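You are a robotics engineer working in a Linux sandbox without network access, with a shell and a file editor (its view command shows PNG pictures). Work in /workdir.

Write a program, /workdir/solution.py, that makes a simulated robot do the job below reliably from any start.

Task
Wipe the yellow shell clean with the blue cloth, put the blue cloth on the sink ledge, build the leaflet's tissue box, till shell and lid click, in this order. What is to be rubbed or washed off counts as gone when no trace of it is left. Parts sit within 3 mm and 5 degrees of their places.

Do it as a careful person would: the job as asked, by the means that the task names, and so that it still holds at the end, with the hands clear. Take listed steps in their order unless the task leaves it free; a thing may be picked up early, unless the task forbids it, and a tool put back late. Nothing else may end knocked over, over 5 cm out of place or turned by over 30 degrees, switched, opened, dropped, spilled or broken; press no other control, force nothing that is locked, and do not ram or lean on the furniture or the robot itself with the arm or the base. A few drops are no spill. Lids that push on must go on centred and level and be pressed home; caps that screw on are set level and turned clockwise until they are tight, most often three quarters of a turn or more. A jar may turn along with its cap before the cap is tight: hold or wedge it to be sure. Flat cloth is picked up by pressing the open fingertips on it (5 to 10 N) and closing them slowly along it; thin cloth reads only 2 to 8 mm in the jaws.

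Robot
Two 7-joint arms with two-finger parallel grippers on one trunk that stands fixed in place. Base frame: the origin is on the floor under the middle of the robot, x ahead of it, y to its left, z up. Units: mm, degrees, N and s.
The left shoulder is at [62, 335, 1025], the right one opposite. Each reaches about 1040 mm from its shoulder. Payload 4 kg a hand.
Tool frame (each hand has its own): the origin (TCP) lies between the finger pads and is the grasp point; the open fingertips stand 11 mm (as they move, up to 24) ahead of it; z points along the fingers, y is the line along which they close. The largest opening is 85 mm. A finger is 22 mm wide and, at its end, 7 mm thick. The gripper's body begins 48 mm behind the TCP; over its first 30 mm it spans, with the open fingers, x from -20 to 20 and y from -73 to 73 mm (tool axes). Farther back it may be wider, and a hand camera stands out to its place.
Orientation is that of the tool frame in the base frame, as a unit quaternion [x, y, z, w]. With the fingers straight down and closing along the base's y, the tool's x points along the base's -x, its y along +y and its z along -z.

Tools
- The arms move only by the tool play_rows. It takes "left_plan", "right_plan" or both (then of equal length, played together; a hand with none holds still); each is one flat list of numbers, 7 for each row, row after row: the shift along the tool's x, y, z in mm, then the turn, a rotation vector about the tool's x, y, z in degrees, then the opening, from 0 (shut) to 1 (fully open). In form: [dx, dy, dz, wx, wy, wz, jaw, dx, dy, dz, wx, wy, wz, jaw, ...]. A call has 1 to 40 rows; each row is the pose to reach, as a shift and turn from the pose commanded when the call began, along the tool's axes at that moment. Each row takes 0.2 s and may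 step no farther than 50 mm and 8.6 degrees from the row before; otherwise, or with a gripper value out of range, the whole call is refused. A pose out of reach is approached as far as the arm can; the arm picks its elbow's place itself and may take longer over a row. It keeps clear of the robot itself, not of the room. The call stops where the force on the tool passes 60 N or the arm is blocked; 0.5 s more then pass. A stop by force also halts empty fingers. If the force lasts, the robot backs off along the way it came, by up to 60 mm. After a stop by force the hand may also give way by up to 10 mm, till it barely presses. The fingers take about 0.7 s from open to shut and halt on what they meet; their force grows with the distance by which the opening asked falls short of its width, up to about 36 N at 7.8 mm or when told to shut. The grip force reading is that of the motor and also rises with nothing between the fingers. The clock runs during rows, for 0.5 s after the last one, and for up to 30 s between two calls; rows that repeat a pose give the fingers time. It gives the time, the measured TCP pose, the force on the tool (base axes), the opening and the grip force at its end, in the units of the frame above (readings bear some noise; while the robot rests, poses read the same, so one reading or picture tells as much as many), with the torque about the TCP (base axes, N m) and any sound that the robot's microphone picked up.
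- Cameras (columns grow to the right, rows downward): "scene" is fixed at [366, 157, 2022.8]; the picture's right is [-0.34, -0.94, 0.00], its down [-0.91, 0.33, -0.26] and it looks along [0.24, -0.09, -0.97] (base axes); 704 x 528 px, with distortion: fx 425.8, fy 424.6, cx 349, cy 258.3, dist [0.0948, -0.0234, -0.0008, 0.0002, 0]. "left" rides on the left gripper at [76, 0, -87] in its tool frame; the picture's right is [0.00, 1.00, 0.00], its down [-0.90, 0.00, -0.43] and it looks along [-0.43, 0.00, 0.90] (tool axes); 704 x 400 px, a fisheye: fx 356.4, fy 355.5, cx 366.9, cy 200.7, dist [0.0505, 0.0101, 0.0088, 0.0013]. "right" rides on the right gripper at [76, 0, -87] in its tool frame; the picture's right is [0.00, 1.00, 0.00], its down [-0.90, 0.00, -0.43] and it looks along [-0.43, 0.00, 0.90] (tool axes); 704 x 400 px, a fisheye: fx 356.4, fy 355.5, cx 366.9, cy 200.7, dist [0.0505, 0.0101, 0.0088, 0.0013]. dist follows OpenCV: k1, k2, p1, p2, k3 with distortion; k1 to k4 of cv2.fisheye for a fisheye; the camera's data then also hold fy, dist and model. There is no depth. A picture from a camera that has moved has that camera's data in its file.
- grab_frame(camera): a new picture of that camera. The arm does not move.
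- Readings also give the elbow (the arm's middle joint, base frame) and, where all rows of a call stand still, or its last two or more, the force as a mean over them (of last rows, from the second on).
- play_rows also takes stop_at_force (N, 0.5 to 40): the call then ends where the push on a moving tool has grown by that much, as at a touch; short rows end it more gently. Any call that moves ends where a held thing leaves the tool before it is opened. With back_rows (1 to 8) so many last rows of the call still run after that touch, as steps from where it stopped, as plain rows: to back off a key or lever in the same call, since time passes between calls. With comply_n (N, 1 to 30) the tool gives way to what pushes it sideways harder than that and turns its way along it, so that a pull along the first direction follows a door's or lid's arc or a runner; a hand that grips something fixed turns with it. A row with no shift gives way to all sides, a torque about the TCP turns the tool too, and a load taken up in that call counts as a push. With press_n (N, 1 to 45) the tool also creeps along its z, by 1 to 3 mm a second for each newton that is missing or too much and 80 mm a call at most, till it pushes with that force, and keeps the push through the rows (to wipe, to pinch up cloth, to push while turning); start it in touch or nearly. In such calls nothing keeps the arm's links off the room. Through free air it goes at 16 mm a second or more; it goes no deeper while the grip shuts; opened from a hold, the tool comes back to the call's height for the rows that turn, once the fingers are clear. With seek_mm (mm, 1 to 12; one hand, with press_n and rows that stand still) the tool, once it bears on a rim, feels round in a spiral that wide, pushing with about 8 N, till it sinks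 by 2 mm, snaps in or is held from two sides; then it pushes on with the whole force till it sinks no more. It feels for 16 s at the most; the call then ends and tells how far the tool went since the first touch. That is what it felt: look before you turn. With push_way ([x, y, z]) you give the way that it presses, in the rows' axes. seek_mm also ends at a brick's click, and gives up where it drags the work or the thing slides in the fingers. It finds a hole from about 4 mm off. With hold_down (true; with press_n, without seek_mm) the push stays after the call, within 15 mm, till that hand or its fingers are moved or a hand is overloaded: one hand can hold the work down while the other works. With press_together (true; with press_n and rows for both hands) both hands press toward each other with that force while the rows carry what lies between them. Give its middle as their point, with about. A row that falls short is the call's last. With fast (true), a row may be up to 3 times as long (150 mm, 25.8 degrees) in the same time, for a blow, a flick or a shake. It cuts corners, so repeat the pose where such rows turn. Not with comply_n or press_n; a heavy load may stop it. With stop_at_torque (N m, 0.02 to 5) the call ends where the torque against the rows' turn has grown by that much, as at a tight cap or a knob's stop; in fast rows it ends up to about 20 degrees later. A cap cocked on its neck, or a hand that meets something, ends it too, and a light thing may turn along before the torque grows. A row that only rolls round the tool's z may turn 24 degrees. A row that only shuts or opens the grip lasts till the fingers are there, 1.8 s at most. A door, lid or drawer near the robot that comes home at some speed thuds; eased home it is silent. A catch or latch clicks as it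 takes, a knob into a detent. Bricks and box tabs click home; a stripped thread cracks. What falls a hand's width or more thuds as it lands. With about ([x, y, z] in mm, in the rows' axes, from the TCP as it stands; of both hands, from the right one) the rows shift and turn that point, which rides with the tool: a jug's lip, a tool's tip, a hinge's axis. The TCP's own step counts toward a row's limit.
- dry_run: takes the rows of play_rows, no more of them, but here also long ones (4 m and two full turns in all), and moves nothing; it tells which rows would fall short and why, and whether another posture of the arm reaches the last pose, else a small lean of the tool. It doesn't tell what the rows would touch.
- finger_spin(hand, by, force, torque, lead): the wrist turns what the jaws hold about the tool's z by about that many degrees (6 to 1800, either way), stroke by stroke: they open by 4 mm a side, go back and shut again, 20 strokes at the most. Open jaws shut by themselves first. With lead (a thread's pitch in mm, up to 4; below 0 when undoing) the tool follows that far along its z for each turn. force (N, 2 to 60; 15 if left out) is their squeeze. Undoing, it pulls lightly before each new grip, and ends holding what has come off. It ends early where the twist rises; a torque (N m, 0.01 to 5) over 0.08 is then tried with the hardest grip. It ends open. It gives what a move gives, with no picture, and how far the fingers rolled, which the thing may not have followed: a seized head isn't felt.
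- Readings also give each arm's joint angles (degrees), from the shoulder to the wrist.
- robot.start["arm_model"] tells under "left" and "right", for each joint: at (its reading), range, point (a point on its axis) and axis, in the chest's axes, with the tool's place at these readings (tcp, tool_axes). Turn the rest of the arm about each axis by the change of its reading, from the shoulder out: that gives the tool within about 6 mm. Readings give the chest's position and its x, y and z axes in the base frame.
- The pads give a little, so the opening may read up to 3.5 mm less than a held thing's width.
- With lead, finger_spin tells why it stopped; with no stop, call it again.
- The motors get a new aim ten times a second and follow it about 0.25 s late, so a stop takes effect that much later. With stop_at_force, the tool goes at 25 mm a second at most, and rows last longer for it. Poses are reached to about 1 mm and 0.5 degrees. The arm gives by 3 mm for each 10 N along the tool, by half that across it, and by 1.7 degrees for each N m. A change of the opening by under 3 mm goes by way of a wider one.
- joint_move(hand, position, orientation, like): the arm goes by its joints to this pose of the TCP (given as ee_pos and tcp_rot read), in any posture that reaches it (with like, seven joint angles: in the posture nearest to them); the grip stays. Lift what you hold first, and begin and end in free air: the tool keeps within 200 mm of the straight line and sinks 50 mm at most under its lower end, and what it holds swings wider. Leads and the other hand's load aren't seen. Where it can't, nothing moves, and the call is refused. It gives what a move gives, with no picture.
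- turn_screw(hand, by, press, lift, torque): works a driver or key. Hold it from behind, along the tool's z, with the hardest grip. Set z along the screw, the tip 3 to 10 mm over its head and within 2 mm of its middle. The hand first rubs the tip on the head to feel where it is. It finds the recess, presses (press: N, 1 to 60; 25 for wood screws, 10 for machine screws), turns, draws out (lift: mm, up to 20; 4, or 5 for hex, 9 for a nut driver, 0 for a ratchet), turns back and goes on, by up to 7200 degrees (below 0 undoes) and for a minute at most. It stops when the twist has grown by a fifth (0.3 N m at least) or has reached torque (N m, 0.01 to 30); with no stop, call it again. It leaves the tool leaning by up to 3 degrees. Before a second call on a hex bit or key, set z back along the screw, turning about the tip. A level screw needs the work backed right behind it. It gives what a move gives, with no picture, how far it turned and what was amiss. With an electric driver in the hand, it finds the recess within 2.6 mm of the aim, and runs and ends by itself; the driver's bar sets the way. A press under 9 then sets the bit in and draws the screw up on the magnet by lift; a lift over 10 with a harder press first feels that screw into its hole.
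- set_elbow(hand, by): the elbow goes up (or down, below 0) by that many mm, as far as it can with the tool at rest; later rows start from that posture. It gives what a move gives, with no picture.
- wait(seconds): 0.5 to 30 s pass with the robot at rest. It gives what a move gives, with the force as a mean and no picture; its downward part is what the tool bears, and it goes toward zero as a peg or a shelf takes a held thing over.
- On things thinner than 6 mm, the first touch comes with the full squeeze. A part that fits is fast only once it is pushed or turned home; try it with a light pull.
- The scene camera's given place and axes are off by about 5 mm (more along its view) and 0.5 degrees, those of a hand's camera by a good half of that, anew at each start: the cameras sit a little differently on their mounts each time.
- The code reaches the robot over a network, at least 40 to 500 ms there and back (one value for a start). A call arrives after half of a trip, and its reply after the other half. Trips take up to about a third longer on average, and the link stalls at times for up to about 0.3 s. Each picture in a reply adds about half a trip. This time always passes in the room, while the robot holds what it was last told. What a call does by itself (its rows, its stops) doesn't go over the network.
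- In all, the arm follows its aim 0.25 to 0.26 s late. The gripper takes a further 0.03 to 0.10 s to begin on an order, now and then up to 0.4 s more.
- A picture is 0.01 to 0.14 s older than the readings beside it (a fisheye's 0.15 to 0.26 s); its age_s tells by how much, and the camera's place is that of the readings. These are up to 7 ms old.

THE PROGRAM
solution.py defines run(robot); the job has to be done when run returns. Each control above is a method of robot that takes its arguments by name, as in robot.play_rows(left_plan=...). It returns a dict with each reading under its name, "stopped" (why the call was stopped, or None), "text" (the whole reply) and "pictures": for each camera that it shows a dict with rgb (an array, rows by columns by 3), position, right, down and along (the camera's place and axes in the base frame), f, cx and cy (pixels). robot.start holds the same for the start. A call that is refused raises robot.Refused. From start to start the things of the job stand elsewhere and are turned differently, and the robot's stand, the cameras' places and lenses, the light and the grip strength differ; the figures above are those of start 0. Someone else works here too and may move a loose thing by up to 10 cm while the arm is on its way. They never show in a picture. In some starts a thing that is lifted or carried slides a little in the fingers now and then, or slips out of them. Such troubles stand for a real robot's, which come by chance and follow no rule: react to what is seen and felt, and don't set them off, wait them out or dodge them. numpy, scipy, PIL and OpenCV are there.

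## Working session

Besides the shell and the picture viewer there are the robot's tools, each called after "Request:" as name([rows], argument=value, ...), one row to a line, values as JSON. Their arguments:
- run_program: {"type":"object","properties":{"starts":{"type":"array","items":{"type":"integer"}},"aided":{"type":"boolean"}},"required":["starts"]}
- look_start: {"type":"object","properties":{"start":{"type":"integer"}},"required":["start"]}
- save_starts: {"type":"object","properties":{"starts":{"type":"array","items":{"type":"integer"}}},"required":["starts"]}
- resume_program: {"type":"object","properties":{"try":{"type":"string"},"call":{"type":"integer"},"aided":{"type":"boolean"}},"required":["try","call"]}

Start 0 reads:
time_s: 0.0
left_ee_pos: [452.8, 80.0, 1067.0]
left_tcp_rot: [0.0, 1.0, 0.0, 0.0]
left_wrist_force: [0.1, -0.1, -0.3]
left_moment: [0.02, 0.01, -0.01]
left_grip_width: 85.2
left_finger_force: 0.1
left_joint angles: [21.0, 22.6, -17.5, 75.4, 6.7, 83.0, 141.9]
left_elbow: [209.5, 280.5, 1411.3]
right_ee_pos: [402.9, -221.4, 1123.9]
right_tcp_rot: [0.0, 1.0, 0.0, 0.0]
right_wrist_force: [0.4, -0.1, -0.9]
right_moment: [0.04, 0.03, -0.01]
right_grip_width: 85.2
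right_finger_force: 0.0
right_joint angles: [-38.5, 21.1, -80.1, 84.0, 20.7, 92.1, 139.8]
right_elbow: [165.5, -428.5, 1419.8]
chest position: [0.1, 0.0, 1024.8]
chest axes: [[1.0, 0.0, 0.0], [0.0, 1.0, 0.0], [0.0, 0.0, 1.0]]
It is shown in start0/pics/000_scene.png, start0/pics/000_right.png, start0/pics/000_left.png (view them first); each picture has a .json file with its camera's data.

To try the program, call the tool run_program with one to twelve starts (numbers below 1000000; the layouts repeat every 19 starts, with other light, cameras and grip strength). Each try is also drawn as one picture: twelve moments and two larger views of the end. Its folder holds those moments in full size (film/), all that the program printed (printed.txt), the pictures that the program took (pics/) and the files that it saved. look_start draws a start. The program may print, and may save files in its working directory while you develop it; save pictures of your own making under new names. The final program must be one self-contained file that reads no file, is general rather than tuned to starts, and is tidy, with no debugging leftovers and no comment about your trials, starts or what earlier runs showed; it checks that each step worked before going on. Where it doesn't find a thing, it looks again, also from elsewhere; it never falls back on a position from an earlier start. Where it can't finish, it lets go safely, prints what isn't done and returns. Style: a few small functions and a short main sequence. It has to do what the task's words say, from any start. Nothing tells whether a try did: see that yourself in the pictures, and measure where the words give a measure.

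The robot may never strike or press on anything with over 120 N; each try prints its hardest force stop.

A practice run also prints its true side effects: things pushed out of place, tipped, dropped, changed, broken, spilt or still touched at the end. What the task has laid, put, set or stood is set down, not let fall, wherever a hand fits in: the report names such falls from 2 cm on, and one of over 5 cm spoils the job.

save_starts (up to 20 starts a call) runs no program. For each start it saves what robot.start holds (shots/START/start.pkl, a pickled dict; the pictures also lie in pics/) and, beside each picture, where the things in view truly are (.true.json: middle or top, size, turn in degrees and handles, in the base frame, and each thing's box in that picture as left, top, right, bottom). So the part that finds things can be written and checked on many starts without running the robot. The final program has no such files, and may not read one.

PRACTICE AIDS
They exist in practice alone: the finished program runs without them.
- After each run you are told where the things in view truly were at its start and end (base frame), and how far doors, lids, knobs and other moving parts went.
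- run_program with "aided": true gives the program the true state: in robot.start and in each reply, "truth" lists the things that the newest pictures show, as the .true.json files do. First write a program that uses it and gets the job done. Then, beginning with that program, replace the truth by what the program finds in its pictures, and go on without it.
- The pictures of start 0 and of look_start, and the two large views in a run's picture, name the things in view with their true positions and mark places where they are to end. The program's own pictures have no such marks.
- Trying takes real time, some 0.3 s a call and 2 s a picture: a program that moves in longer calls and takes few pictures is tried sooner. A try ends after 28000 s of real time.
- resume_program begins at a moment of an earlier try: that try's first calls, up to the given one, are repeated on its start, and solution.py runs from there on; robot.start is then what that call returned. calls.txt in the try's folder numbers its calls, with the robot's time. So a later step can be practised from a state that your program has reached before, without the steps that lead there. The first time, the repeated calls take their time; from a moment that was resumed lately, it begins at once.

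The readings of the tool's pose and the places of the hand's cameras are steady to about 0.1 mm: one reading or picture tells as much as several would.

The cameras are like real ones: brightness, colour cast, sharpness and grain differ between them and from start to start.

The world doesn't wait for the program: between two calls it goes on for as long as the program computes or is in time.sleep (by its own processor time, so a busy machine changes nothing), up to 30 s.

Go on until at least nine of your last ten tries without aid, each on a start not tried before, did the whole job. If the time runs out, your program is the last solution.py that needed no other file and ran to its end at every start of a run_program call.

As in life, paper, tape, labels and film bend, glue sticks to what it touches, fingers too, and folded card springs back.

```bash
cd /workdir && ls -laR . | head -50 && cat start0/pics/*.json | head -150; nproc; python3 -c "import cv2, scipy, numpy; print(cv2.__version__, scipy.__version__, numpy.__version__)"
```

```text
.:
total 16
drwxr-xr-x  4 agent agent 4096 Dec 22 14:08 .
drwxr-xr-x 22 root  root  4096 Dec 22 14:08 ..
drwxr-xr-x  2 agent agent 4096 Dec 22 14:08 pics
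drwxr-xr-x  3 agent agent 4096 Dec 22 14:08 start0

./pics:
total 8
drwxr-xr-x 2 agent agent 4096 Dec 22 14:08 .
drwxr-xr-x 4 agent agent 4096 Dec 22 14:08 ..

./start0:
total 12
drwxr-xr-x 3 agent agent 4096 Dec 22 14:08 .
drwxr-xr-x 4 agent agent 4096 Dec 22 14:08 ..
drwxr-xr-x 2 agent agent 4096 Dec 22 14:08 pics

./start0/pics:
total 1160
drwxr-xr-x 2 agent agent   4096 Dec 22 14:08 .
drwxr-xr-x 3 agent agent   4096 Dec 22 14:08 ..
-rw-r--r-- 1 agent agent    265 Jan  1  1970 000_left.json
-rw-r--r-- 1 agent agent 318788 Jan  1  1970 000_left.png
-rw-r--r-- 1 agent agent    267 Jan  1  1970 000_right.json
-rw-r--r-- 1 agent agent 330598 Jan  1  1970 000_right.png
-rw-r--r-- 1 agent agent    274 Jan  1  1970 000_scene.json
-rw-r--r-- 1 agent agent 513451 Jan  1  1970 000_scene.png
{"position": [376.1, 81.3, 1153.3], "right": [-0.0009, 1.0, -0.0005], "down": [0.9036, 0.001, 0.4286], "along": [0.4286, -0.0, -0.9036], "f": 356.4, "cx": 366.9, "cy": 200.7, "fy": 355.5, "dist": [0.0505, 0.0101, 0.0088, 0.0013], "model": "fisheye", "age_s": 0.185}{"position": [326.0, -221.7, 1211.0], "right": [-0.0008, 1.0, -0.0004], "down": [0.9035, 0.0008, 0.4286], "along": [0.4286, 0.0, -0.9035], "f": 356.4, "cx": 366.9, "cy": 200.7, "fy": 355.5, "dist": [0.0505, 0.0101, 0.0088, 0.0013], "model": "fisheye", "age_s": 0.195}{"position": [366.0, 157.0, 2022.8], "right": [-0.3395, -0.9406, 0.0], "down": [-0.9085, 0.3279, -0.259], "along": [0.2437, -0.0879, -0.9659], "f": 425.8, "cx": 349.0, "cy": 258.3, "fy": 424.6, "dist": [0.0948, -0.0234, -0.0008, 0.0002, 0], "model": "radial", "age_s": 0.05}2
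4.12.0 1.16.1 2.3.5
```

View /workdir/start0/pics/000_scene.png

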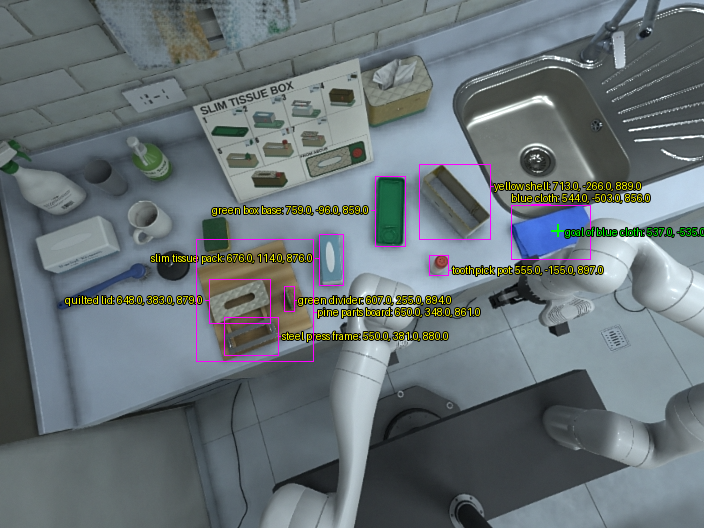

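View /workdir/start0/pics/000_right.png

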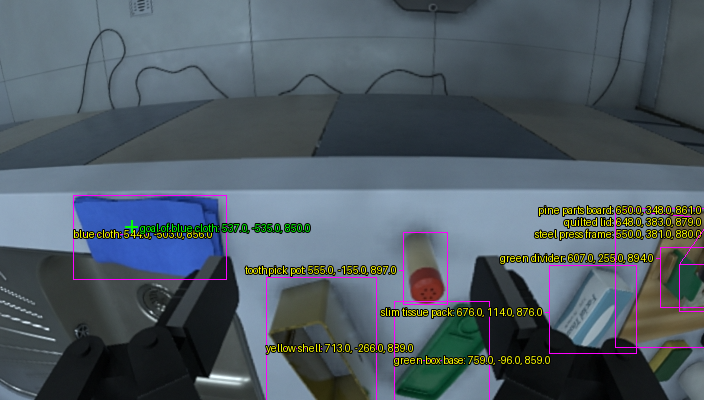

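View /workdir/start0/pics/000_left.png

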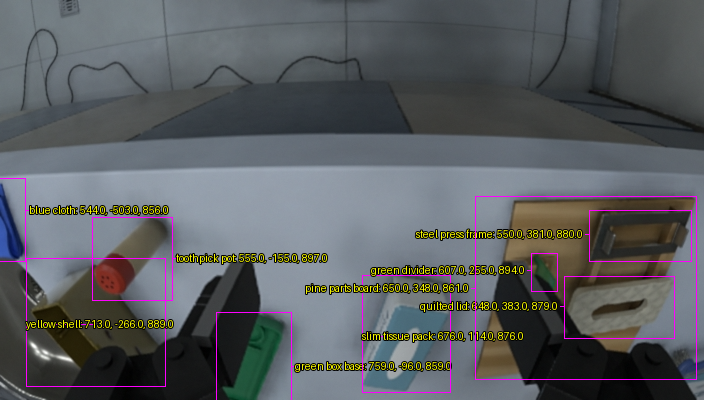

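Request:
save_starts(starts=[0,1,2,3,4,5,6,7,8,9,10,11,12,13,14,15,16,17,18])

```text
shots/0: start.pkl, pics/000_scene.true.json, pics/000_right.true.json, pics/000_left.true.json
shots/1: start.pkl, pics/000_scene.true.json, pics/000_right.true.json, pics/000_left.true.json
shots/2: start.pkl, pics/000_scene.true.json, pics/000_right.true.json, pics/000_left.true.json
shots/3: start.pkl, pics/000_scene.true.json, pics/000_right.true.json, pics/000_left.true.json
shots/4: start.pkl, pics/000_scene.true.json, pics/000_right.true.json, pics/000_left.true.json
shots/5: start.pkl, pics/000_scene.true.json, pics/000_right.true.json, pics/000_left.true.json
shots/6: start.pkl, pics/000_scene.true.json, pics/000_right.true.json, pics/000_left.true.json
shots/7: start.pkl, pics/000_scene.true.json, pics/000_right.true.json, pics/000_left.true.json
shots/8: start.pkl, pics/000_scene.true.json, pics/000_right.true.json, pics/000_left.true.json
shots/9: start.pkl, pics/000_scene.true.json, pics/000_right.true.json, pics/000_left.true.json
shots/10: start.pkl, pics/000_scene.true.json, pics/000_right.true.json, pics/000_left.true.json
shots/11: start.pkl, pics/000_scene.true.json, pics/000_right.true.json, pics/000_left.true.json
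shots/12: start.pkl, pics/000_scene.true.json, pics/000_right.true.json, pics/000_left.true.json
shots/13: start.pkl, pics/000_scene.true.json, pics/000_right.true.json, pics/000_left.true.json
shots/14: start.pkl, pics/000_scene.true.json, pics/000_right.true.json, pics/000_left.true.json
shots/15: start.pkl, pics/000_scene.true.json, pics/000_right.true.json, pics/000_left.true.json
shots/16: start.pkl, pics/000_scene.true.json, pics/000_right.true.json, pics/000_left.true.json
shots/17: start.pkl, pics/000_scene.true.json, pics/000_right.true.json, pics/000_left.true.json
shots/18: start.pkl, pics/000_scene.true.json, pics/000_right.true.json, pics/000_left.true.json
```

```bash
cd /workdir && ls -R shots/0; python3 -c "
import json,pickle
print(json.dumps(json.load(open('shots/0/pics/000_scene.true.json')),indent=0)[:6000].replace('\n',' '))
s=pickle.load(open('shots/0/start.pkl','rb'))
for k,v in s.items():
    if k=='pictures':
        for c,p in v.items(): print(c,{a:(b if a!='rgb' else b.shape) for a,b in p.items()})
    else: print(k,v)
"
```

```text
shots/0:
pics
start.pkl

shots/0/pics:
000_left.json
000_left.png
000_left.true.json
000_right.json
000_right.png
000_right.true.json
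000_scene.json
000_scene.png
000_scene.true.json
{ "time_s": 0.0, "things": [ { "name": "blue cloth", "centre": [ 544.0, -503.0, 856.0 ], "corners": [ [ 602.0, -403.0, 863.0 ], [ 495.0, -390.0, 851.0 ], [ 489.0, -604.0, 859.0 ], [ 590.0, -607.0, 853.0 ] ], "top_z": 873.0, "own_corners": [ [ 495.0, -390.0, 851.0 ], [ 497.0, -408.0, 860.0 ], [ 511.0, -393.0, 857.0 ], [ 509.0, -398.0, 855.0 ] ], "lies_open": 0.27, "box": [ 511, 205, 590, 259 ] }, { "name": "yellow shell", "centre": [ 713.0, -266.0, 889.0 ], "size": [ 200.0, 72.0, 78.0 ], "yaw": -162.0, "tilt": 0, "foot_top_z": [ 850.0, 928.0 ], "box": [ 419, 164, 490, 239 ] }, { "name": "sink ledge", "top": [ 537.0, -535.0, 850.0 ], "size": [ 370.0, 100.0 ], "yaw": -90.0 }, { "name": "green box base", "centre": [ 759.0, -96.0, 859.0 ], "size": [ 209.0, 81.0, 18.0 ], "yaw": 157.0, "tilt": 0, "foot_top_z": [ 850.0, 868.0 ], "box": [ 375, 176, 405, 246 ] }, { "name": "slim tissue pack", "centre": [ 676.0, 114.0, 876.0 ], "size": [ 136.0, 57.0, 52.0 ], "yaw": -15.0, "tilt": 0, "foot_top_z": [ 850.0, 902.0 ], "box": [ 319, 234, 343, 285 ] }, { "name": "steel press frame", "centre": [ 550.0, 381.0, 880.0 ], "size": [ 132.0, 56.0, 17.0 ], "yaw": -89.0, "tilt": 0, "foot_top_z": [ 872.0, 889.0 ], "box": [ 224, 317, 278, 355 ] }, { "name": "green divider", "centre": [ 607.0, 255.0, 894.0 ], "size": [ 3.0, 65.0, 70.0 ], "yaw": -89.0, "tilt": 0, "foot_top_z": [ 859.0, 929.0 ], "box": [ 284, 286, 294, 311 ] }, { "name": "toothpick pot", "centre": [ 555.0, -155.0, 897.0 ], "size": [ 34.0, 34.0, 94.0 ], "yaw": -89.0, "tilt": 0, "foot_top_z": [ 850.0, 944.0 ], "box": [ 429, 255, 448, 275 ] }, { "name": "quilted lid", "centre": [ 648.0, 383.0, 879.0 ], "size": [ 150.0, 72.0, 14.0 ], "yaw": -89.0, "tilt": 0, "foot_top_z": [ 872.0, 886.0 ], "box":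 [ 209, 279, 270, 323 ] }, { "name": "pine parts board", "centre": [ 650.0, 348.0, 861.0 ], "size": [ 250.0, 270.0, 23.0 ], "yaw": -89.0, "tilt": 0, "foot_top_z": [ 850.0, 873.0 ], "box": [ 196, 239, 313, 361 ] } ] }
stopped None
text time_s: 0.0
left_ee_pos: [452.8, 80.0, 1067.0]
left_tcp_rot: [0.0, 1.0, 0.0, 0.0]
left_wrist_force: [0.1, -0.1, -0.3]
left_moment: [0.02, 0.01, -0.01]
left_grip_width: 85.2
left_finger_force: 0.1
left_joint angles: [21.0, 22.6, -17.5, 75.4, 6.7, 83.0, 141.9]
left_elbow: [209.5, 280.5, 1411.3]
right_ee_pos: [402.9, -221.4, 1123.9]
right_tcp_rot: [0.0, 1.0, 0.0, 0.0]
right_wrist_force: [0.4, -0.1, -0.9]
right_moment: [0.04, 0.03, -0.01]
right_grip_width: 85.2
right_finger_force: 0.0
right_joint angles: [-38.5, 21.1, -80.1, 84.0, 20.7, 92.1, 139.8]
right_elbow: [165.5, -428.5, 1419.8]
chest position: [0.1, 0.0, 1024.8]
chest axes: [[1.0, 0.0, 0.0], [0.0, 1.0, 0.0], [0.0, 0.0, 1.0]]
time_s 0.0
left_ee_pos [452.8, 80.0, 1067.0]
left_tcp_rot [0.0, 1.0, 0.0, 0.0]
left_wrist_force [0.1, -0.1, -0.3]
left_moment [0.02, 0.01, -0.01]
left_grip_width 85.2
left_finger_force 0.1
left_joint angles [21.0, 22.6, -17.5, 75.4, 6.7, 83.0, 141.9]
left_elbow [209.5, 280.5, 1411.3]
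right_ee_pos [402.9, -221.4, 1123.9]
right_tcp_rot [0.0, 1.0, 0.0, 0.0]
right_wrist_force [0.4, -0.1, -0.9]
right_moment [0.04, 0.03, -0.01]
right_grip_width 85.2
right_finger_force 0.0
right_joint angles [-38.5, 21.1, -80.1, 84.0, 20.7, 92.1, 139.8]
right_elbow [165.5, -428.5, 1419.8]
chest position [0.1, 0.0, 1024.8]
chest axes [[1.0, 0.0, 0.0], [0.0, 1.0, 0.0], [0.0, 0.0, 1.0]]
scene {'position': array([ 366. ,  157. , 2022.8]), 'right': array([-0.3395, -0.9406,  0.    ]), 'down': array([-0.9085,  0.3279, -0.259 ]), 'along': array([ 0.2437, -0.0879, -0.9659]), 'f': 425.8, 'cx': 349.0, 'cy': 258.3, 'fy': 424.6, 'dist': array([ 0.0948, -0.0234, -0.0008,  0.0002,  0.    ]), 'model': 'radial', 'age_s': 0.05, 'rgb': (528, 704, 3)}
right {'position': array([ 326. , -221.7, 1211. ]), 'right': array([-8.e-04,  1.e+00, -4.e-04]), 'down': array([9.035e-01, 8.000e-04, 4.286e-01]), 'along': array([ 0.4286,  0.    , -0.9035]), 'f': 356.4, 'cx': 366.9, 'cy': 200.7, 'fy': 355.5, 'dist': array([0.0505, 0.0101, 0.0088, 0.0013]), 'model': 'fisheye', 'age_s': 0.195, 'rgb': (400, 704, 3)}
left {'position': array([ 376.1,   81.3, 1153.3]), 'right': array([-9.e-04,  1.e+00, -5.e-04]), 'down': array([0.9036, 0.001 , 0.4286]), 'along': array([ 0.4286, -0.    , -0.9036]), 'f': 356.4, 'cx': 366.9, 'cy': 200.7, 'fy': 355.5, 'dist': array([0.0505, 0.0101, 0.0088, 0.0013]), 'model': 'fisheye', 'age_s': 0.185, 'rgb': (400, 704, 3)}
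arm_model {'left': {'at': [21.04, 22.59, -17.52, 75.36, 6.69, 83.04, 141.9], 'range': [[-175.0, 175.0], [-126.0, 126.0], [-175.0, 175.0], [2.0, 145.0], [-175.0, 175.0], [-117.0, 117.0], [-175.0, 175.0]], 'point': [[60.0, 330.0, -128.4], [61.9, 335.0, 0.0], [139.7, 311.9, 194.2], [211.3, 277.9, 389.2], [370.2, 145.2, 364.7], [452.9, 80.2, 351.8], [452.8, 80.0, 184.4]], 'axis': [[0.0, 0.0, -1.0], [0.359, 0.9333, 0.0], [0.3586, -0.1379, 0.9233], [0.6017, 0.7903, -0.1156], [0.7811, -0.6125, -0.1212], [0.617, 0.7869, 0.0001], [0.0001, 0.0, -1.0]], 'slides': [False, False, False, False, False, False, False], 'tcp': [452.8, 80.1, 42.3], 'tool_axes': [[-1.0, -0.0001, -0.0001], [-0.0001, 1.0, 0.0], [0.0001, 0.0, -1.0]]}, 'right': {'at': [-38.47, 21.05, -80.14, 83.96, 20.74, 92.12, 139.82], 'range': [[-175.0, 175.0], [-126.0, 126.0], [-175.0, 175.0], [2.0, 145.0], [-175.0, 175.0], [-117.0, 117.0], [-175.0, 175.0]], 'point': [[60.0, -330.0, -128.4], [56.7, -334.2, 0.0], [111.9, -386.2, 196.3], [167.1, -428.7, 394.9], [322.4, -289.9, 404.9], [403.1, -221.4, 408.8], [403.0, -221.3, 241.4]], 'axis': [[0.0, 0.0, 1.0], [0.6221, 0.7829, 0.0], [-0.2812, 0.2235, -0.9333], [-0.6133, 0.7061, 0.3539], [-0.7636, -0.6447, -0.037], [-0.6451, 0.7641, 0.0], [0.0, 0.0, 1.0]], 'slides': [False, False, False, False, False, False, False], 'tcp': [403.0, -221.3, 99.3], 'tool_axes': [[-1.0, 0.0001, 0.0], [0.0001, 1.0, 0.0], [0.0, 0.0, -1.0]]}}
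```

```bash
cd /workdir && mkdir -p v && python3 -c "
from PIL import Image
import pickle
ims=[Image.fromarray(pickle.load(open(f'shots/{i}/start.pkl','rb'))['pictures']['scene']['rgb']) for i in range(19)]
for k in range(0,19,4):
    W=Image.new('RGB',(1408,1056))
    for j,im in enumerate(ims[k:k+4]): W.paste(im,((j%2)*704,(j//2)*528))
    W.save(f'v/m{k}.png')
ims[0].crop((180,50,400,220)).resize((1320,1020),Image.LANCZOS).save('v/leaf0.png')
"
```

```text
(no output)
```

View /workdir/v/leaf0.png

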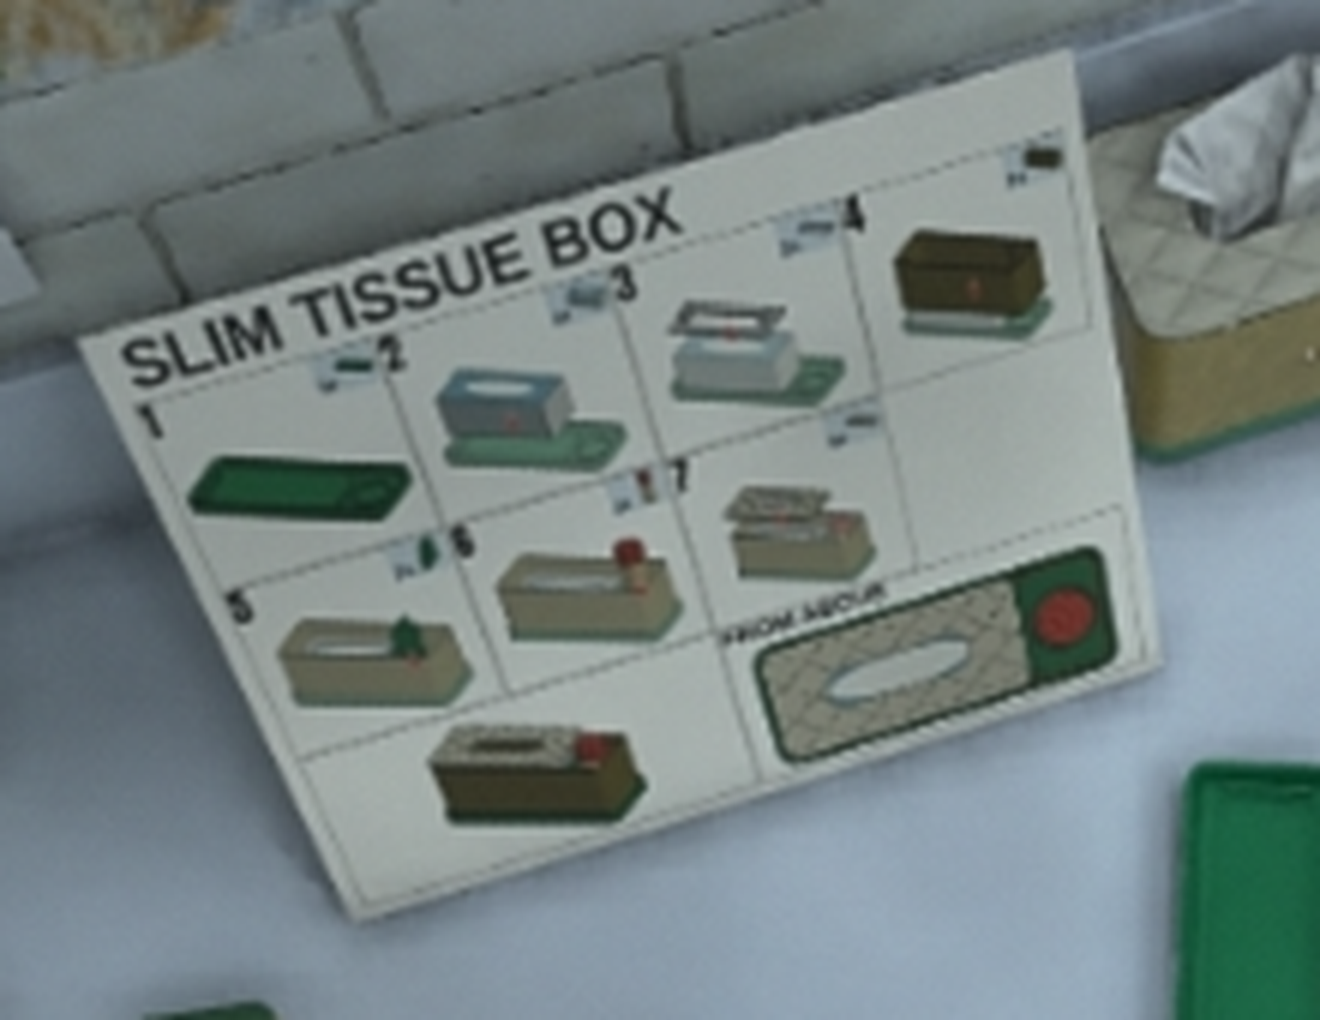

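View /workdir/v/m0.png

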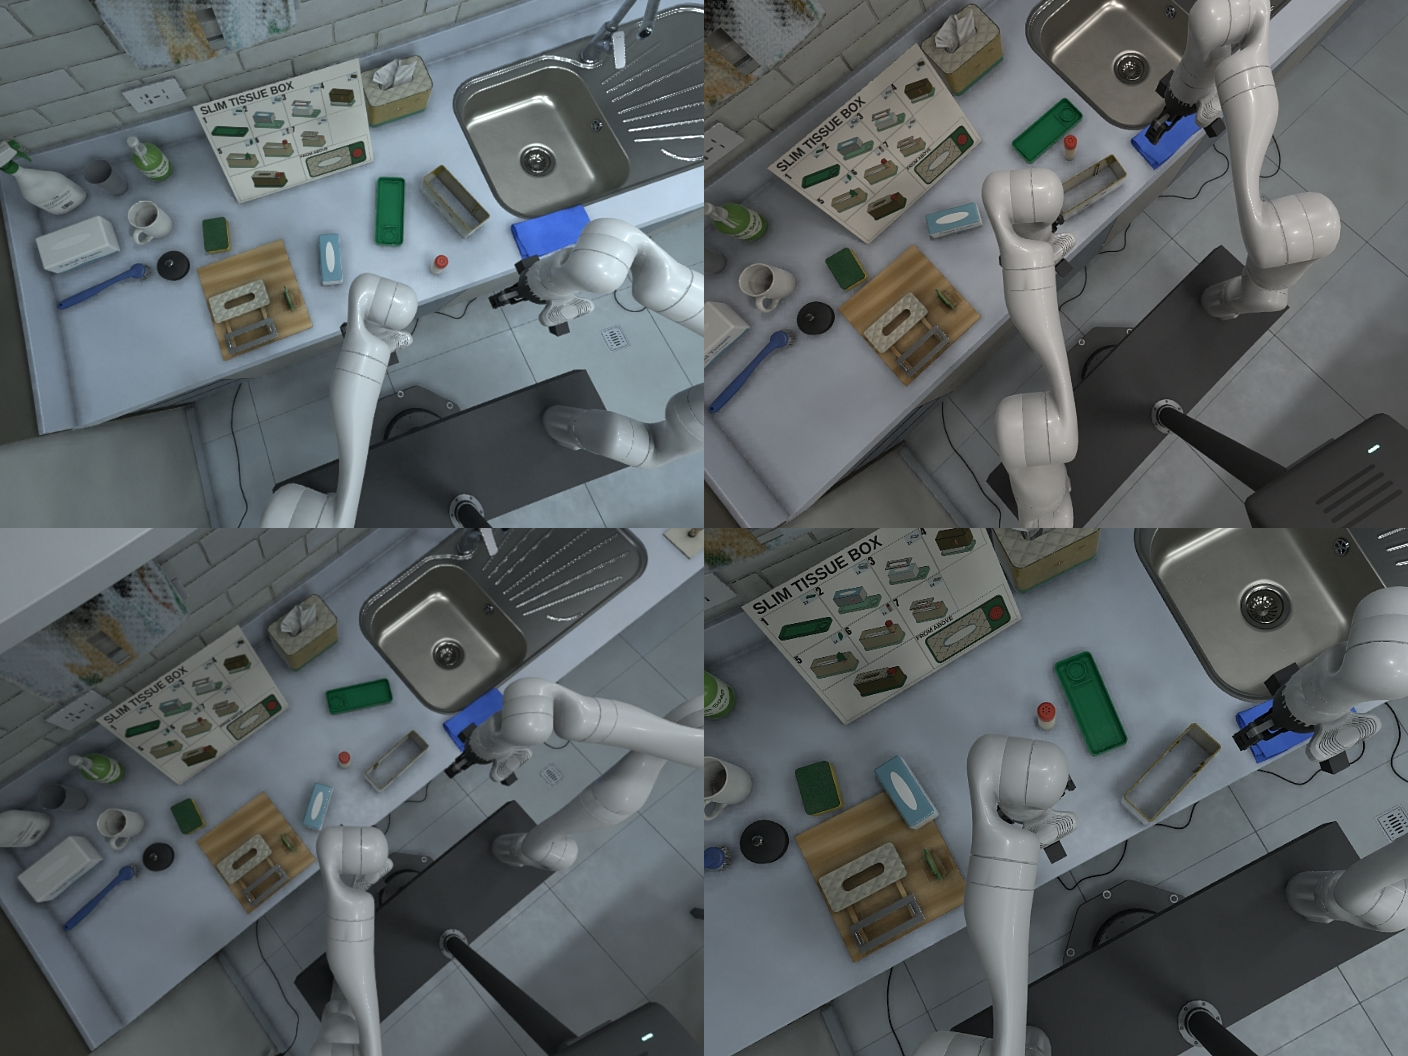

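View /workdir/v/m4.png

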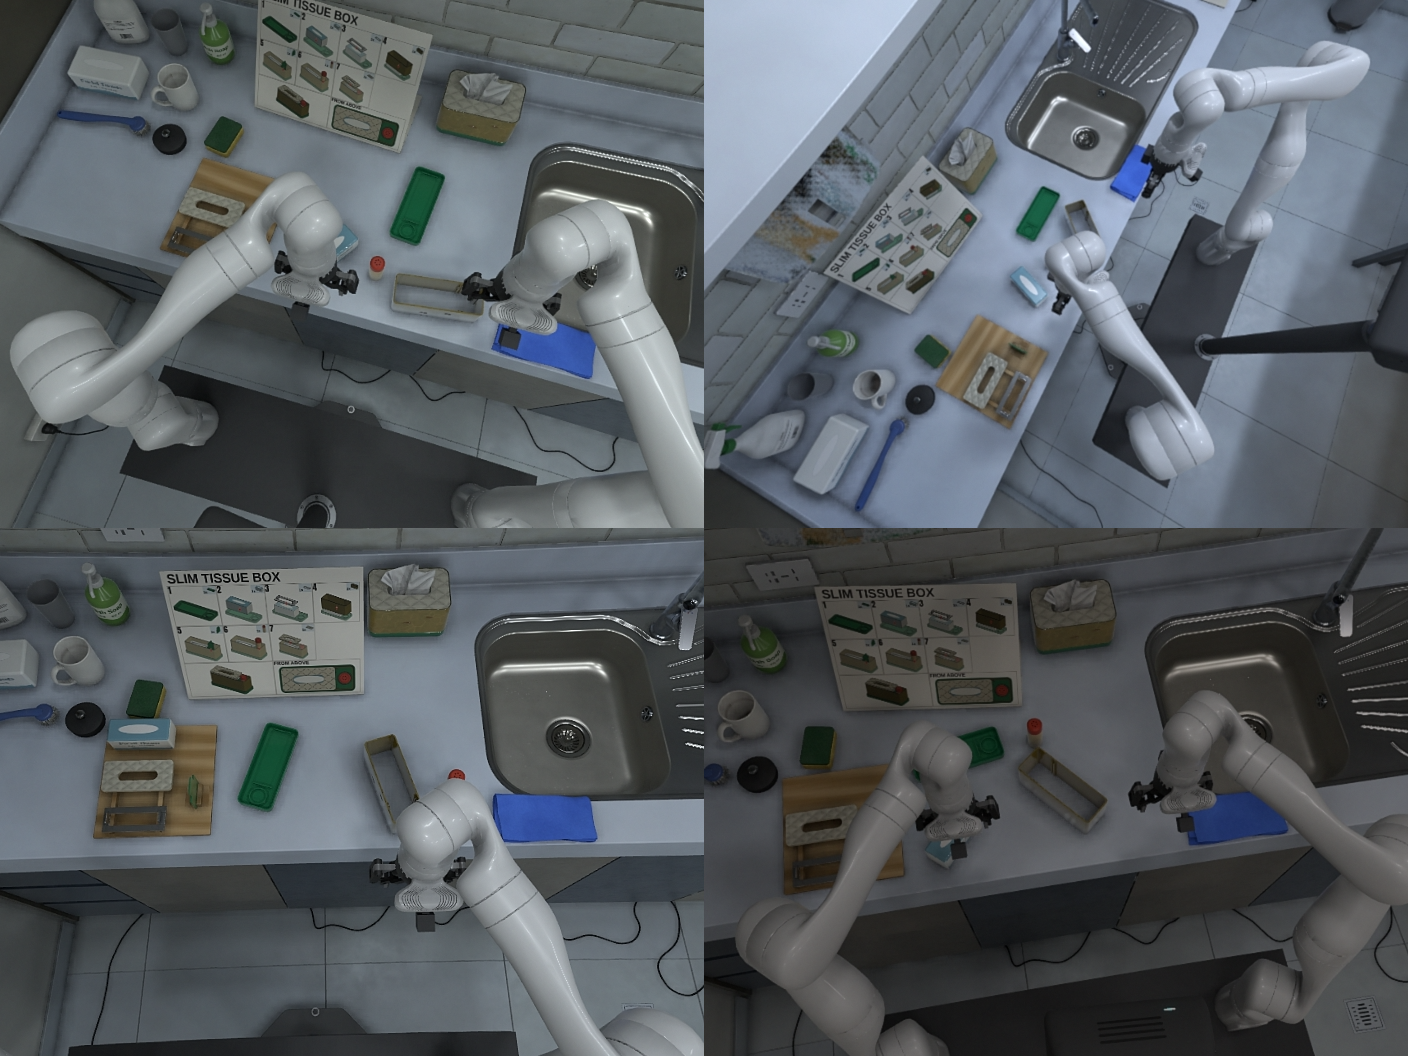

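```bash
cd /workdir && python3 -c "
import json,pickle
for i in range(19):
    t=json.load(open(f'shots/{i}/pics/000_scene.true.json'))['things']
    s=pickle.load(open(f'shots/{i}/start.pkl','rb'))
    print('---',i, s['pictures']['scene']['position'], s['chest position'], s['left_ee_pos'],s['right_ee_pos'])
    print('  '+'; '.join('%s %s %s y%s'%(x['name'],[int(v) for v in x.get('centre',x.get('top'))],[int(v) for v in x.get('size',[])],x.get('yaw')) for x in t))
"
```

```text
--- 0 [ 366.   157.  2022.8] [0.1, 0.0, 1024.8] [452.8, 80.0, 1067.0] [402.9, -221.4, 1123.9]
  blue cloth [544, -503, 856] [] yNone; yellow shell [713, -266, 889] [200, 72, 78] y-162.0; sink ledge [537, -535, 850] [370, 100] y-90.0; green box base [759, -96, 859] [209, 81, 18] y157.0; slim tissue pack [676, 114, 876] [136, 57, 52] y-15.0; steel press frame [550, 381, 880] [132, 56, 17] y-89.0; green divider [607, 255, 894] [3, 65, 70] y-89.0; toothpick pot [555, -155, 897] [34, 34, 94] y-89.0; quilted lid [648, 383, 879] [150, 72, 14] y-89.0; pine parts board [650, 348, 861] [250, 270, 23] y-89.0
--- 1 [ 299.2   99.7 2037.6] [0.1, 0.1, 1024.7] [459.9, -8.7, 1159.2] [456.1, -402.3, 1141.6]
  blue cloth [494, -553, 856] [] yNone; yellow shell [528, -256, 889] [200, 72, 78] y-101.0; sink ledge [487, -585, 850] [370, 100] y-90.0; green box base [733, -303, 859] [209, 81, 18] y-91.0; slim tissue pack [711, 59, 876] [136, 57, 52] y-118.0; steel press frame [510, 340, 880] [132, 56, 17] y-90.0; green divider [565, 213, 894] [3, 65, 70] y-90.0; toothpick pot [641, -300, 897] [34, 34, 94] y-60.0; quilted lid [608, 340, 879] [150, 72, 14] y-90.0
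--- 2 [ 375.5   66.9 2033.5] [-0.0, -0.0, 1024.8] [369.4, 70.6, 1150.4] [367.5, -276.5, 1142.4]
  blue cloth [444, -503, 856] [] yNone; yellow shell [493, -199, 889] [200, 72, 78] y94.0; sink ledge [437, -535, 850] [370, 100] y-90.0; green box base [737, -251, 859] [209, 81, 18] y64.0; slim tissue pack [535, 71, 876] [136, 57, 52] y125.0; steel press frame [447, 333, 880] [132, 56, 17] y-90.0; green divider [502, 206, 894] [3, 65, 70] y-90.0; toothpick pot [594, -80, 897] [34, 34, 94] y-123.0; quilted lid [545, 333, 879] [150, 72, 14] y-90.0; pine parts board [547, 298, 861] [250, 270, 23] y-90.0
--- 3 [ 328.1  124.9 2069.7] [0.0, -0.1, 1024.8] [446.9, 107.8, 1126.3] [377.7, -262.7, 1177.3]
  blue cloth [394, -453, 856] [] yNone; yellow shell [405, -165, 889] [200, 72, 78] y-72.0; sink ledge [387, -485, 850] [370, 100] y-90.0; green box base [609, -106, 859] [209, 81, 18] y-6.0; slim tissue pack [614, 298, 884] [136, 57, 52] y5.0; steel press frame [410, 440, 880] [132, 56, 17] y-90.0; green divider [465, 313, 894] [3, 65, 70] y-90.0; toothpick pot [618, -10, 897] [34, 34, 94] y-28.0; quilted lid [508, 440, 879] [150, 72, 14] y-90.0; pine parts board [510, 405, 861] [250, 270, 23] y-90.0
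--- 4 [ 127.7  -22.8 2014. ] [0.2, 0.1, 1024.7] [363.1, 99.3, 1138.3] [403.5, -220.7, 1167.7]
  blue cloth [444, -403, 856] [] yNone; yellow shell [468, -139, 889] [200, 72, 78] y-83.0; sink ledge [437, -435, 850] [370, 100] y-90.0; green box base [703, -44, 859] [209, 81, 18] y174.0; slim tissue pack [518, 132, 876] [136, 57, 52] y-33.0; steel press frame [449, 450, 880] [132, 56, 17] y-92.0; green divider [499, 321, 894] [3, 65, 70] y-92.0; toothpick pot [498, 12, 897] [34, 34, 94] y-65.0; quilted lid [547, 447, 879] [150, 72, 14] y-92.0
--- 5 [ 397.4  290.7 2022.2] [0.1, -0.1, 1024.8] [444.1, 119.4, 1133.9] [376.0, -264.8, 1143.9]
  blue cloth [444, -453, 856] [] yNone; yellow shell [505, -138, 889] [200, 72, 78] y-42.0; sink ledge [437, -485, 850] [370, 100] y-90.0; green box base [686, -136, 859] [209, 81, 18] y90.0; slim tissue pack [582, 121, 876] [136, 57, 52] y160.0; steel press frame [460, 440, 880] [132, 56, 17] y-90.0; green divider [515, 313, 894] [3, 65, 70] y-90.0; toothpick pot [557, 17, 897] [34, 34, 94] y-178.0; quilted lid [558, 440, 879] [150, 72, 14] y-90.0; pine parts board [560, 405, 861] [250, 270, 23] y-90.0
--- 6 [ 198.7 -123.2 2103.7] [0.0, 0.2, 1024.8] [452.2, 596.8, 1118.6] [400.4, -226.3, 1154.0]
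  blue cloth [594, -553, 856] [] yNone; yellow shell [671, -224, 889] [200, 72, 78] y-164.0; sink ledge [587, -585, 850] [370, 100] y-90.0; green box base [733, 55, 859] [209, 81, 18] y162.0; slim tissue pack [810, 340, 884] [136, 57, 52] y-90.0; steel press frame [610, 340, 880] [132, 56, 17] y-90.0; green divider [665, 213, 894] [3, 65, 70] y-90.0; toothpick pot [665, -357, 897] [34, 34, 94] y-80.0; quilted lid [708, 340, 879] [150, 72, 14] y-90.0
--- 7 [ -35.7   85.4 2340.9] [0.1, -0.0, 1024.9] [423.5, 179.3, 1112.7] [412.1, -204.0, 1103.5]
  blue cloth [444, -403, 856] [] yNone; yellow shell [552, -34, 889] [200, 72, 78] y41.0; sink ledge [437, -435, 850] [370, 100] y-90.0; green box base [692, 187, 859] [209, 81, 18] y-80.0; slim tissue pack [493, 213, 876] [136, 57, 52] y139.0; steel press frame [460, 490, 880] [132, 56, 17] y-90.0; green divider [515, 363, 894] [3, 65, 70] y-90.0; toothpick pot [698, 5, 897] [34, 34, 94] y-110.0; quilted lid [558, 490, 879] [150, 72, 14] y-90.0; pine parts board [560, 455, 861] [250, 270, 23] y-90.0
--- 8 [ 386.4 -373.8 2065.4] [0.1, -0.1, 1024.8] [542.5, 33.1, 1108.4] [348.4, -300.3, 1187.3]
  blue cloth [444, -553, 856] [] yNone; yellow shell [567, -326, 889] [200, 72, 78] y-106.0; sink ledge [437, -585, 850] [370, 100] y-90.0; green box base [570, -6, 859] [209, 81, 18] y53.0; slim tissue pack [642, 332, 884] [136, 57, 52] y-91.0; steel press frame [442, 336, 880] [132, 56, 17] y-91.0; green divider [494, 208, 894] [3, 65, 70] y-91.0; toothpick pot [708, -316, 897] [34, 34, 94] y48.0; quilted lid [540, 334, 879] [150, 72, 14] y-91.0; pine parts board [541, 299, 861] [250, 270, 23] y-91.0; tissue box leaflet [947, 114, 983] [420, 193, 265] y-83.0; sponge [755, 345, 866] [] yNone
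--- 9 [ 243.2   11.4 2075.8] [0.1, -0.1, 1024.7] [354.1, 126.8, 1169.2] [469.8, -273.1, 1088.3]
  blue cloth [394, -403, 856] [] yNone; yellow shell [493, -109, 889] [200, 72, 78] y-75.0; sink ledge [387, -435, 850] [370, 100] y-90.0; green box base [511, 101, 859] [209, 81, 18] y-173.0; slim tissue pack [457, 253, 876] [136, 57, 52] y76.0; steel press frame [410, 490, 880] [132, 56, 17] y-90.0; green divider [465, 363, 894] [3, 65, 70] y-90.0; toothpick pot [623, -159, 897] [34, 34, 94] y-17.0; quilted lid [508, 490, 879] [150, 72, 14] y-90.0
--- 10 [ 356.2  256.  2066.3] [0.1, 0.2, 1024.7] [335.3, 546.0, 1169.8] [421.1, -184.8, 1087.4]
  blue cloth [494, -453, 856] [] yNone; yellow shell [495, -4, 889] [200, 72, 78] y-86.0; sink ledge [487, -485, 850] [370, 100] y-90.0; green box base [675, -60, 859] [209, 81, 18] y-137.0; slim tissue pack [690, 150, 876] [136, 57, 52] y64.0; steel press frame [492, 419, 880] [132, 56, 17] y-87.0; green divider [554, 295, 894] [3, 65, 70] y-87.0; toothpick pot [559, -233, 897] [34, 34, 94] y-78.0; quilted lid [590, 425, 879] [150, 72, 14] y-87.0; pine parts board [594, 390, 861] [250, 270, 23] y-87.0
--- 11 [ 274.6 -234.7 2057.5] [-0.0, -0.0, 1024.6] [451.6, 86.6, 1099.9] [322.5, -194.1, 1205.2]
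  blue cloth [394, -403, 856] [] yNone; yellow shell [445, -183, 889] [200, 72, 78] y74.0; sink ledge [387, -435, 850] [370, 100] y-90.0; green box base [563, 34, 859] [209, 81, 18] y-4.0; slim tissue pack [609, 217, 876] [136, 57, 52] y-48.0; steel press frame [410, 490, 880] [132, 56, 17] y-90.0; green divider [465, 363, 894] [3, 65, 70] y-90.0; toothpick pot [566, -182, 897] [34, 34, 94] y179.0; quilted lid [508, 490, 879] [150, 72, 14] y-90.0; pine parts board [510, 455, 861] [250, 270, 23] y-90.0
--- 12 [ 243.4  240.1 2034. ] [0.1, 0.0, 1024.6] [387.0, 248.4, 1107.8] [450.7, -91.4, 1098.2]
  blue cloth [394, -403, 856] [] yNone; yellow shell [512, -93, 889] [200, 72, 78] y143.0; sink ledge [387, -435, 850] [370, 100] y-90.0; green box base [429, 189, 859] [209, 81, 18] y-85.0; slim tissue pack [616, 297, 881] [136, 57, 52] y138.0; steel press frame [410, 490, 880] [132, 56, 17] y-90.0; green divider [465, 363, 894] [3, 65, 70] y-90.0; toothpick pot [539, 129, 897] [34, 34, 94] y-17.0; quilted lid [508, 490, 879] [150, 72, 14] y-90.0; pine parts board [510, 455, 861] [250, 270, 23] y-90.0
--- 13 [ 414.  -113.2 2065.8] [0.1, -0.1, 1024.8] [430.6, 161.1, 1121.3] [349.1, -140.7, 1171.0]
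  blue cloth [544, -403, 856] [] yNone; yellow shell [539, 66, 889] [200, 72, 78] y88.0; sink ledge [537, -435, 850] [370, 100] y-90.0; green box base [705, 62, 859] [209, 81, 18] y43.0; slim tissue pack [804, 308, 881] [136, 57, 52] y118.0; steel press frame [542, 465, 880] [132, 56, 17] y-90.0; green divider [596, 338, 894] [3, 65, 70] y-90.0; toothpick pot [709, -119, 897] [34, 34, 94] y-28.0; quilted lid [640, 465, 879] [150, 72, 14] y-90.0; pine parts board [641, 430, 861] [250, 270, 23] y-90.0
--- 14 [ 321.7 -383.2 2046.4] [0.0, -0.1, 1024.7] [440.8, 131.2, 1125.7] [354.6, -292.8, 1174.1]
  blue cloth [444, -553, 856] [] yNone; yellow shell [514, -117, 889] [200, 72, 78] y100.0; sink ledge [437, -585, 850] [370, 100] y-90.0; green box base [690, -37, 859] [209, 81, 18] y111.0; slim tissue pack [675, 143, 882] [136, 57, 52] y17.0; steel press frame [440, 315, 880] [132, 56, 17] y-90.0; green divider [495, 188, 894] [3, 65, 70] y-90.0; toothpick pot [474, -346, 897] [34, 34, 94] y-176.0; quilted lid [538, 315, 879] [150, 72, 14] y-90.0; pine parts board [540, 280, 861] [250, 270, 23] y-90.0
--- 15 [  55.3 -894.6 1655.8] [-0.0, 0.1, 1024.8] [455.1, 66.2, 1067.1] [328.3, -322.0, 1193.9]
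  blue cloth [394, -503, 856] [] yNone; yellow shell [667, -236, 889] [200, 72, 78] y72.0; sink ledge [387, -535, 850] [370, 100] y-90.0; green box base [486, -109, 859] [209, 81, 18] y114.0; slim tissue pack [510, 130, 876] [136, 57, 52] y77.0; steel press frame [410, 390, 880] [132, 56, 17] y-90.0; green divider [465, 263, 894] [3, 65, 70] y-90.0; toothpick pot [496, -298, 897] [34, 34, 94] y-155.0; quilted lid [508, 390, 879] [150, 72, 14] y-90.0; pine parts board [510, 355, 861] [250, 270, 23] y-90.0; tissue box leaflet [874, 114, 983] [420, 193, 265] y-96.0
--- 16 [ 113.9  163.5 2001.4] [-0.0, -0.1, 1024.9] [423.0, 180.1, 1148.4] [426.6, -171.8, 1104.3]
  blue cloth [444, -353, 856] [] yNone; yellow shell [566, -107, 889] [200, 72, 78] y85.0; sink ledge [437, -385, 850] [370, 100] y-90.0; green box base [617, 170, 859] [209, 81, 18] y142.0; slim tissue pack [646, 536, 884] [136, 57, 52] y-85.0; steel press frame [447, 518, 880] [132, 56, 17] y-85.0; green divider [513, 397, 894] [3, 65, 70] y-85.0; toothpick pot [435, 104, 897] [34, 34, 94] y-118.0; quilted lid [544, 527, 879] [150, 72, 14] y-85.0; pine parts board [549, 492, 861] [250, 270, 23] y-85.0
--- 17 [ 227.5 -324.7 2075.2] [0.1, -0.1, 1024.8] [460.3, 586.3, 1146.6] [393.9, -237.3, 1129.0]
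  blue cloth [494, -503, 856] [] yNone; yellow shell [589, -219, 889] [200, 72, 78] y90.0; sink ledge [487, -535, 850] [370, 100] y-90.0; green box base [602, 24, 859] [209, 81, 18] y-83.0; slim tissue pack [721, 233, 884] [136, 57, 52] y-12.0; steel press frame [510, 390, 880] [132, 56, 17] y-90.0; green divider [565, 263, 894] [3, 65, 70] y-90.0; toothpick pot [696, -182, 897] [34, 34, 94] y-131.0; quilted lid [608, 390, 879] [150, 72, 14] y-90.0; pine parts board [610, 355, 861] [250, 270, 23] y-90.0; sink plug [760, 530, 873] [84, 84, 46] y-90.0; dish brush [765, 715, 870] [250, 50, 39] y-85.0
--- 18 [ 427.8   71.4 2074.6] [0.0, 0.0, 1024.9] [329.6, 551.7, 1106.5] [343.2, -154.5, 1177.0]
  blue cloth [544, -353, 856] [] yNone; yellow shell [627, -132, 889] [200, 72, 78] y-7.0; sink ledge [537, -385, 850] [370, 100] y-90.0; green box base [685, -3, 859] [209, 81, 18] y12.0; slim tissue pack [798, 267, 876] [136, 57, 52] y-29.0; steel press frame [560, 540, 880] [132, 56, 17] y-90.0; green divider [615, 413, 894] [3, 65, 70] y-90.0; toothpick pot [681, 172, 897] [34, 34, 94] y-151.0; quilted lid [658, 540, 879] [150, 72, 14] y-90.0; pine parts board [660, 505, 861] [250, 270, 23] y-90.0
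```

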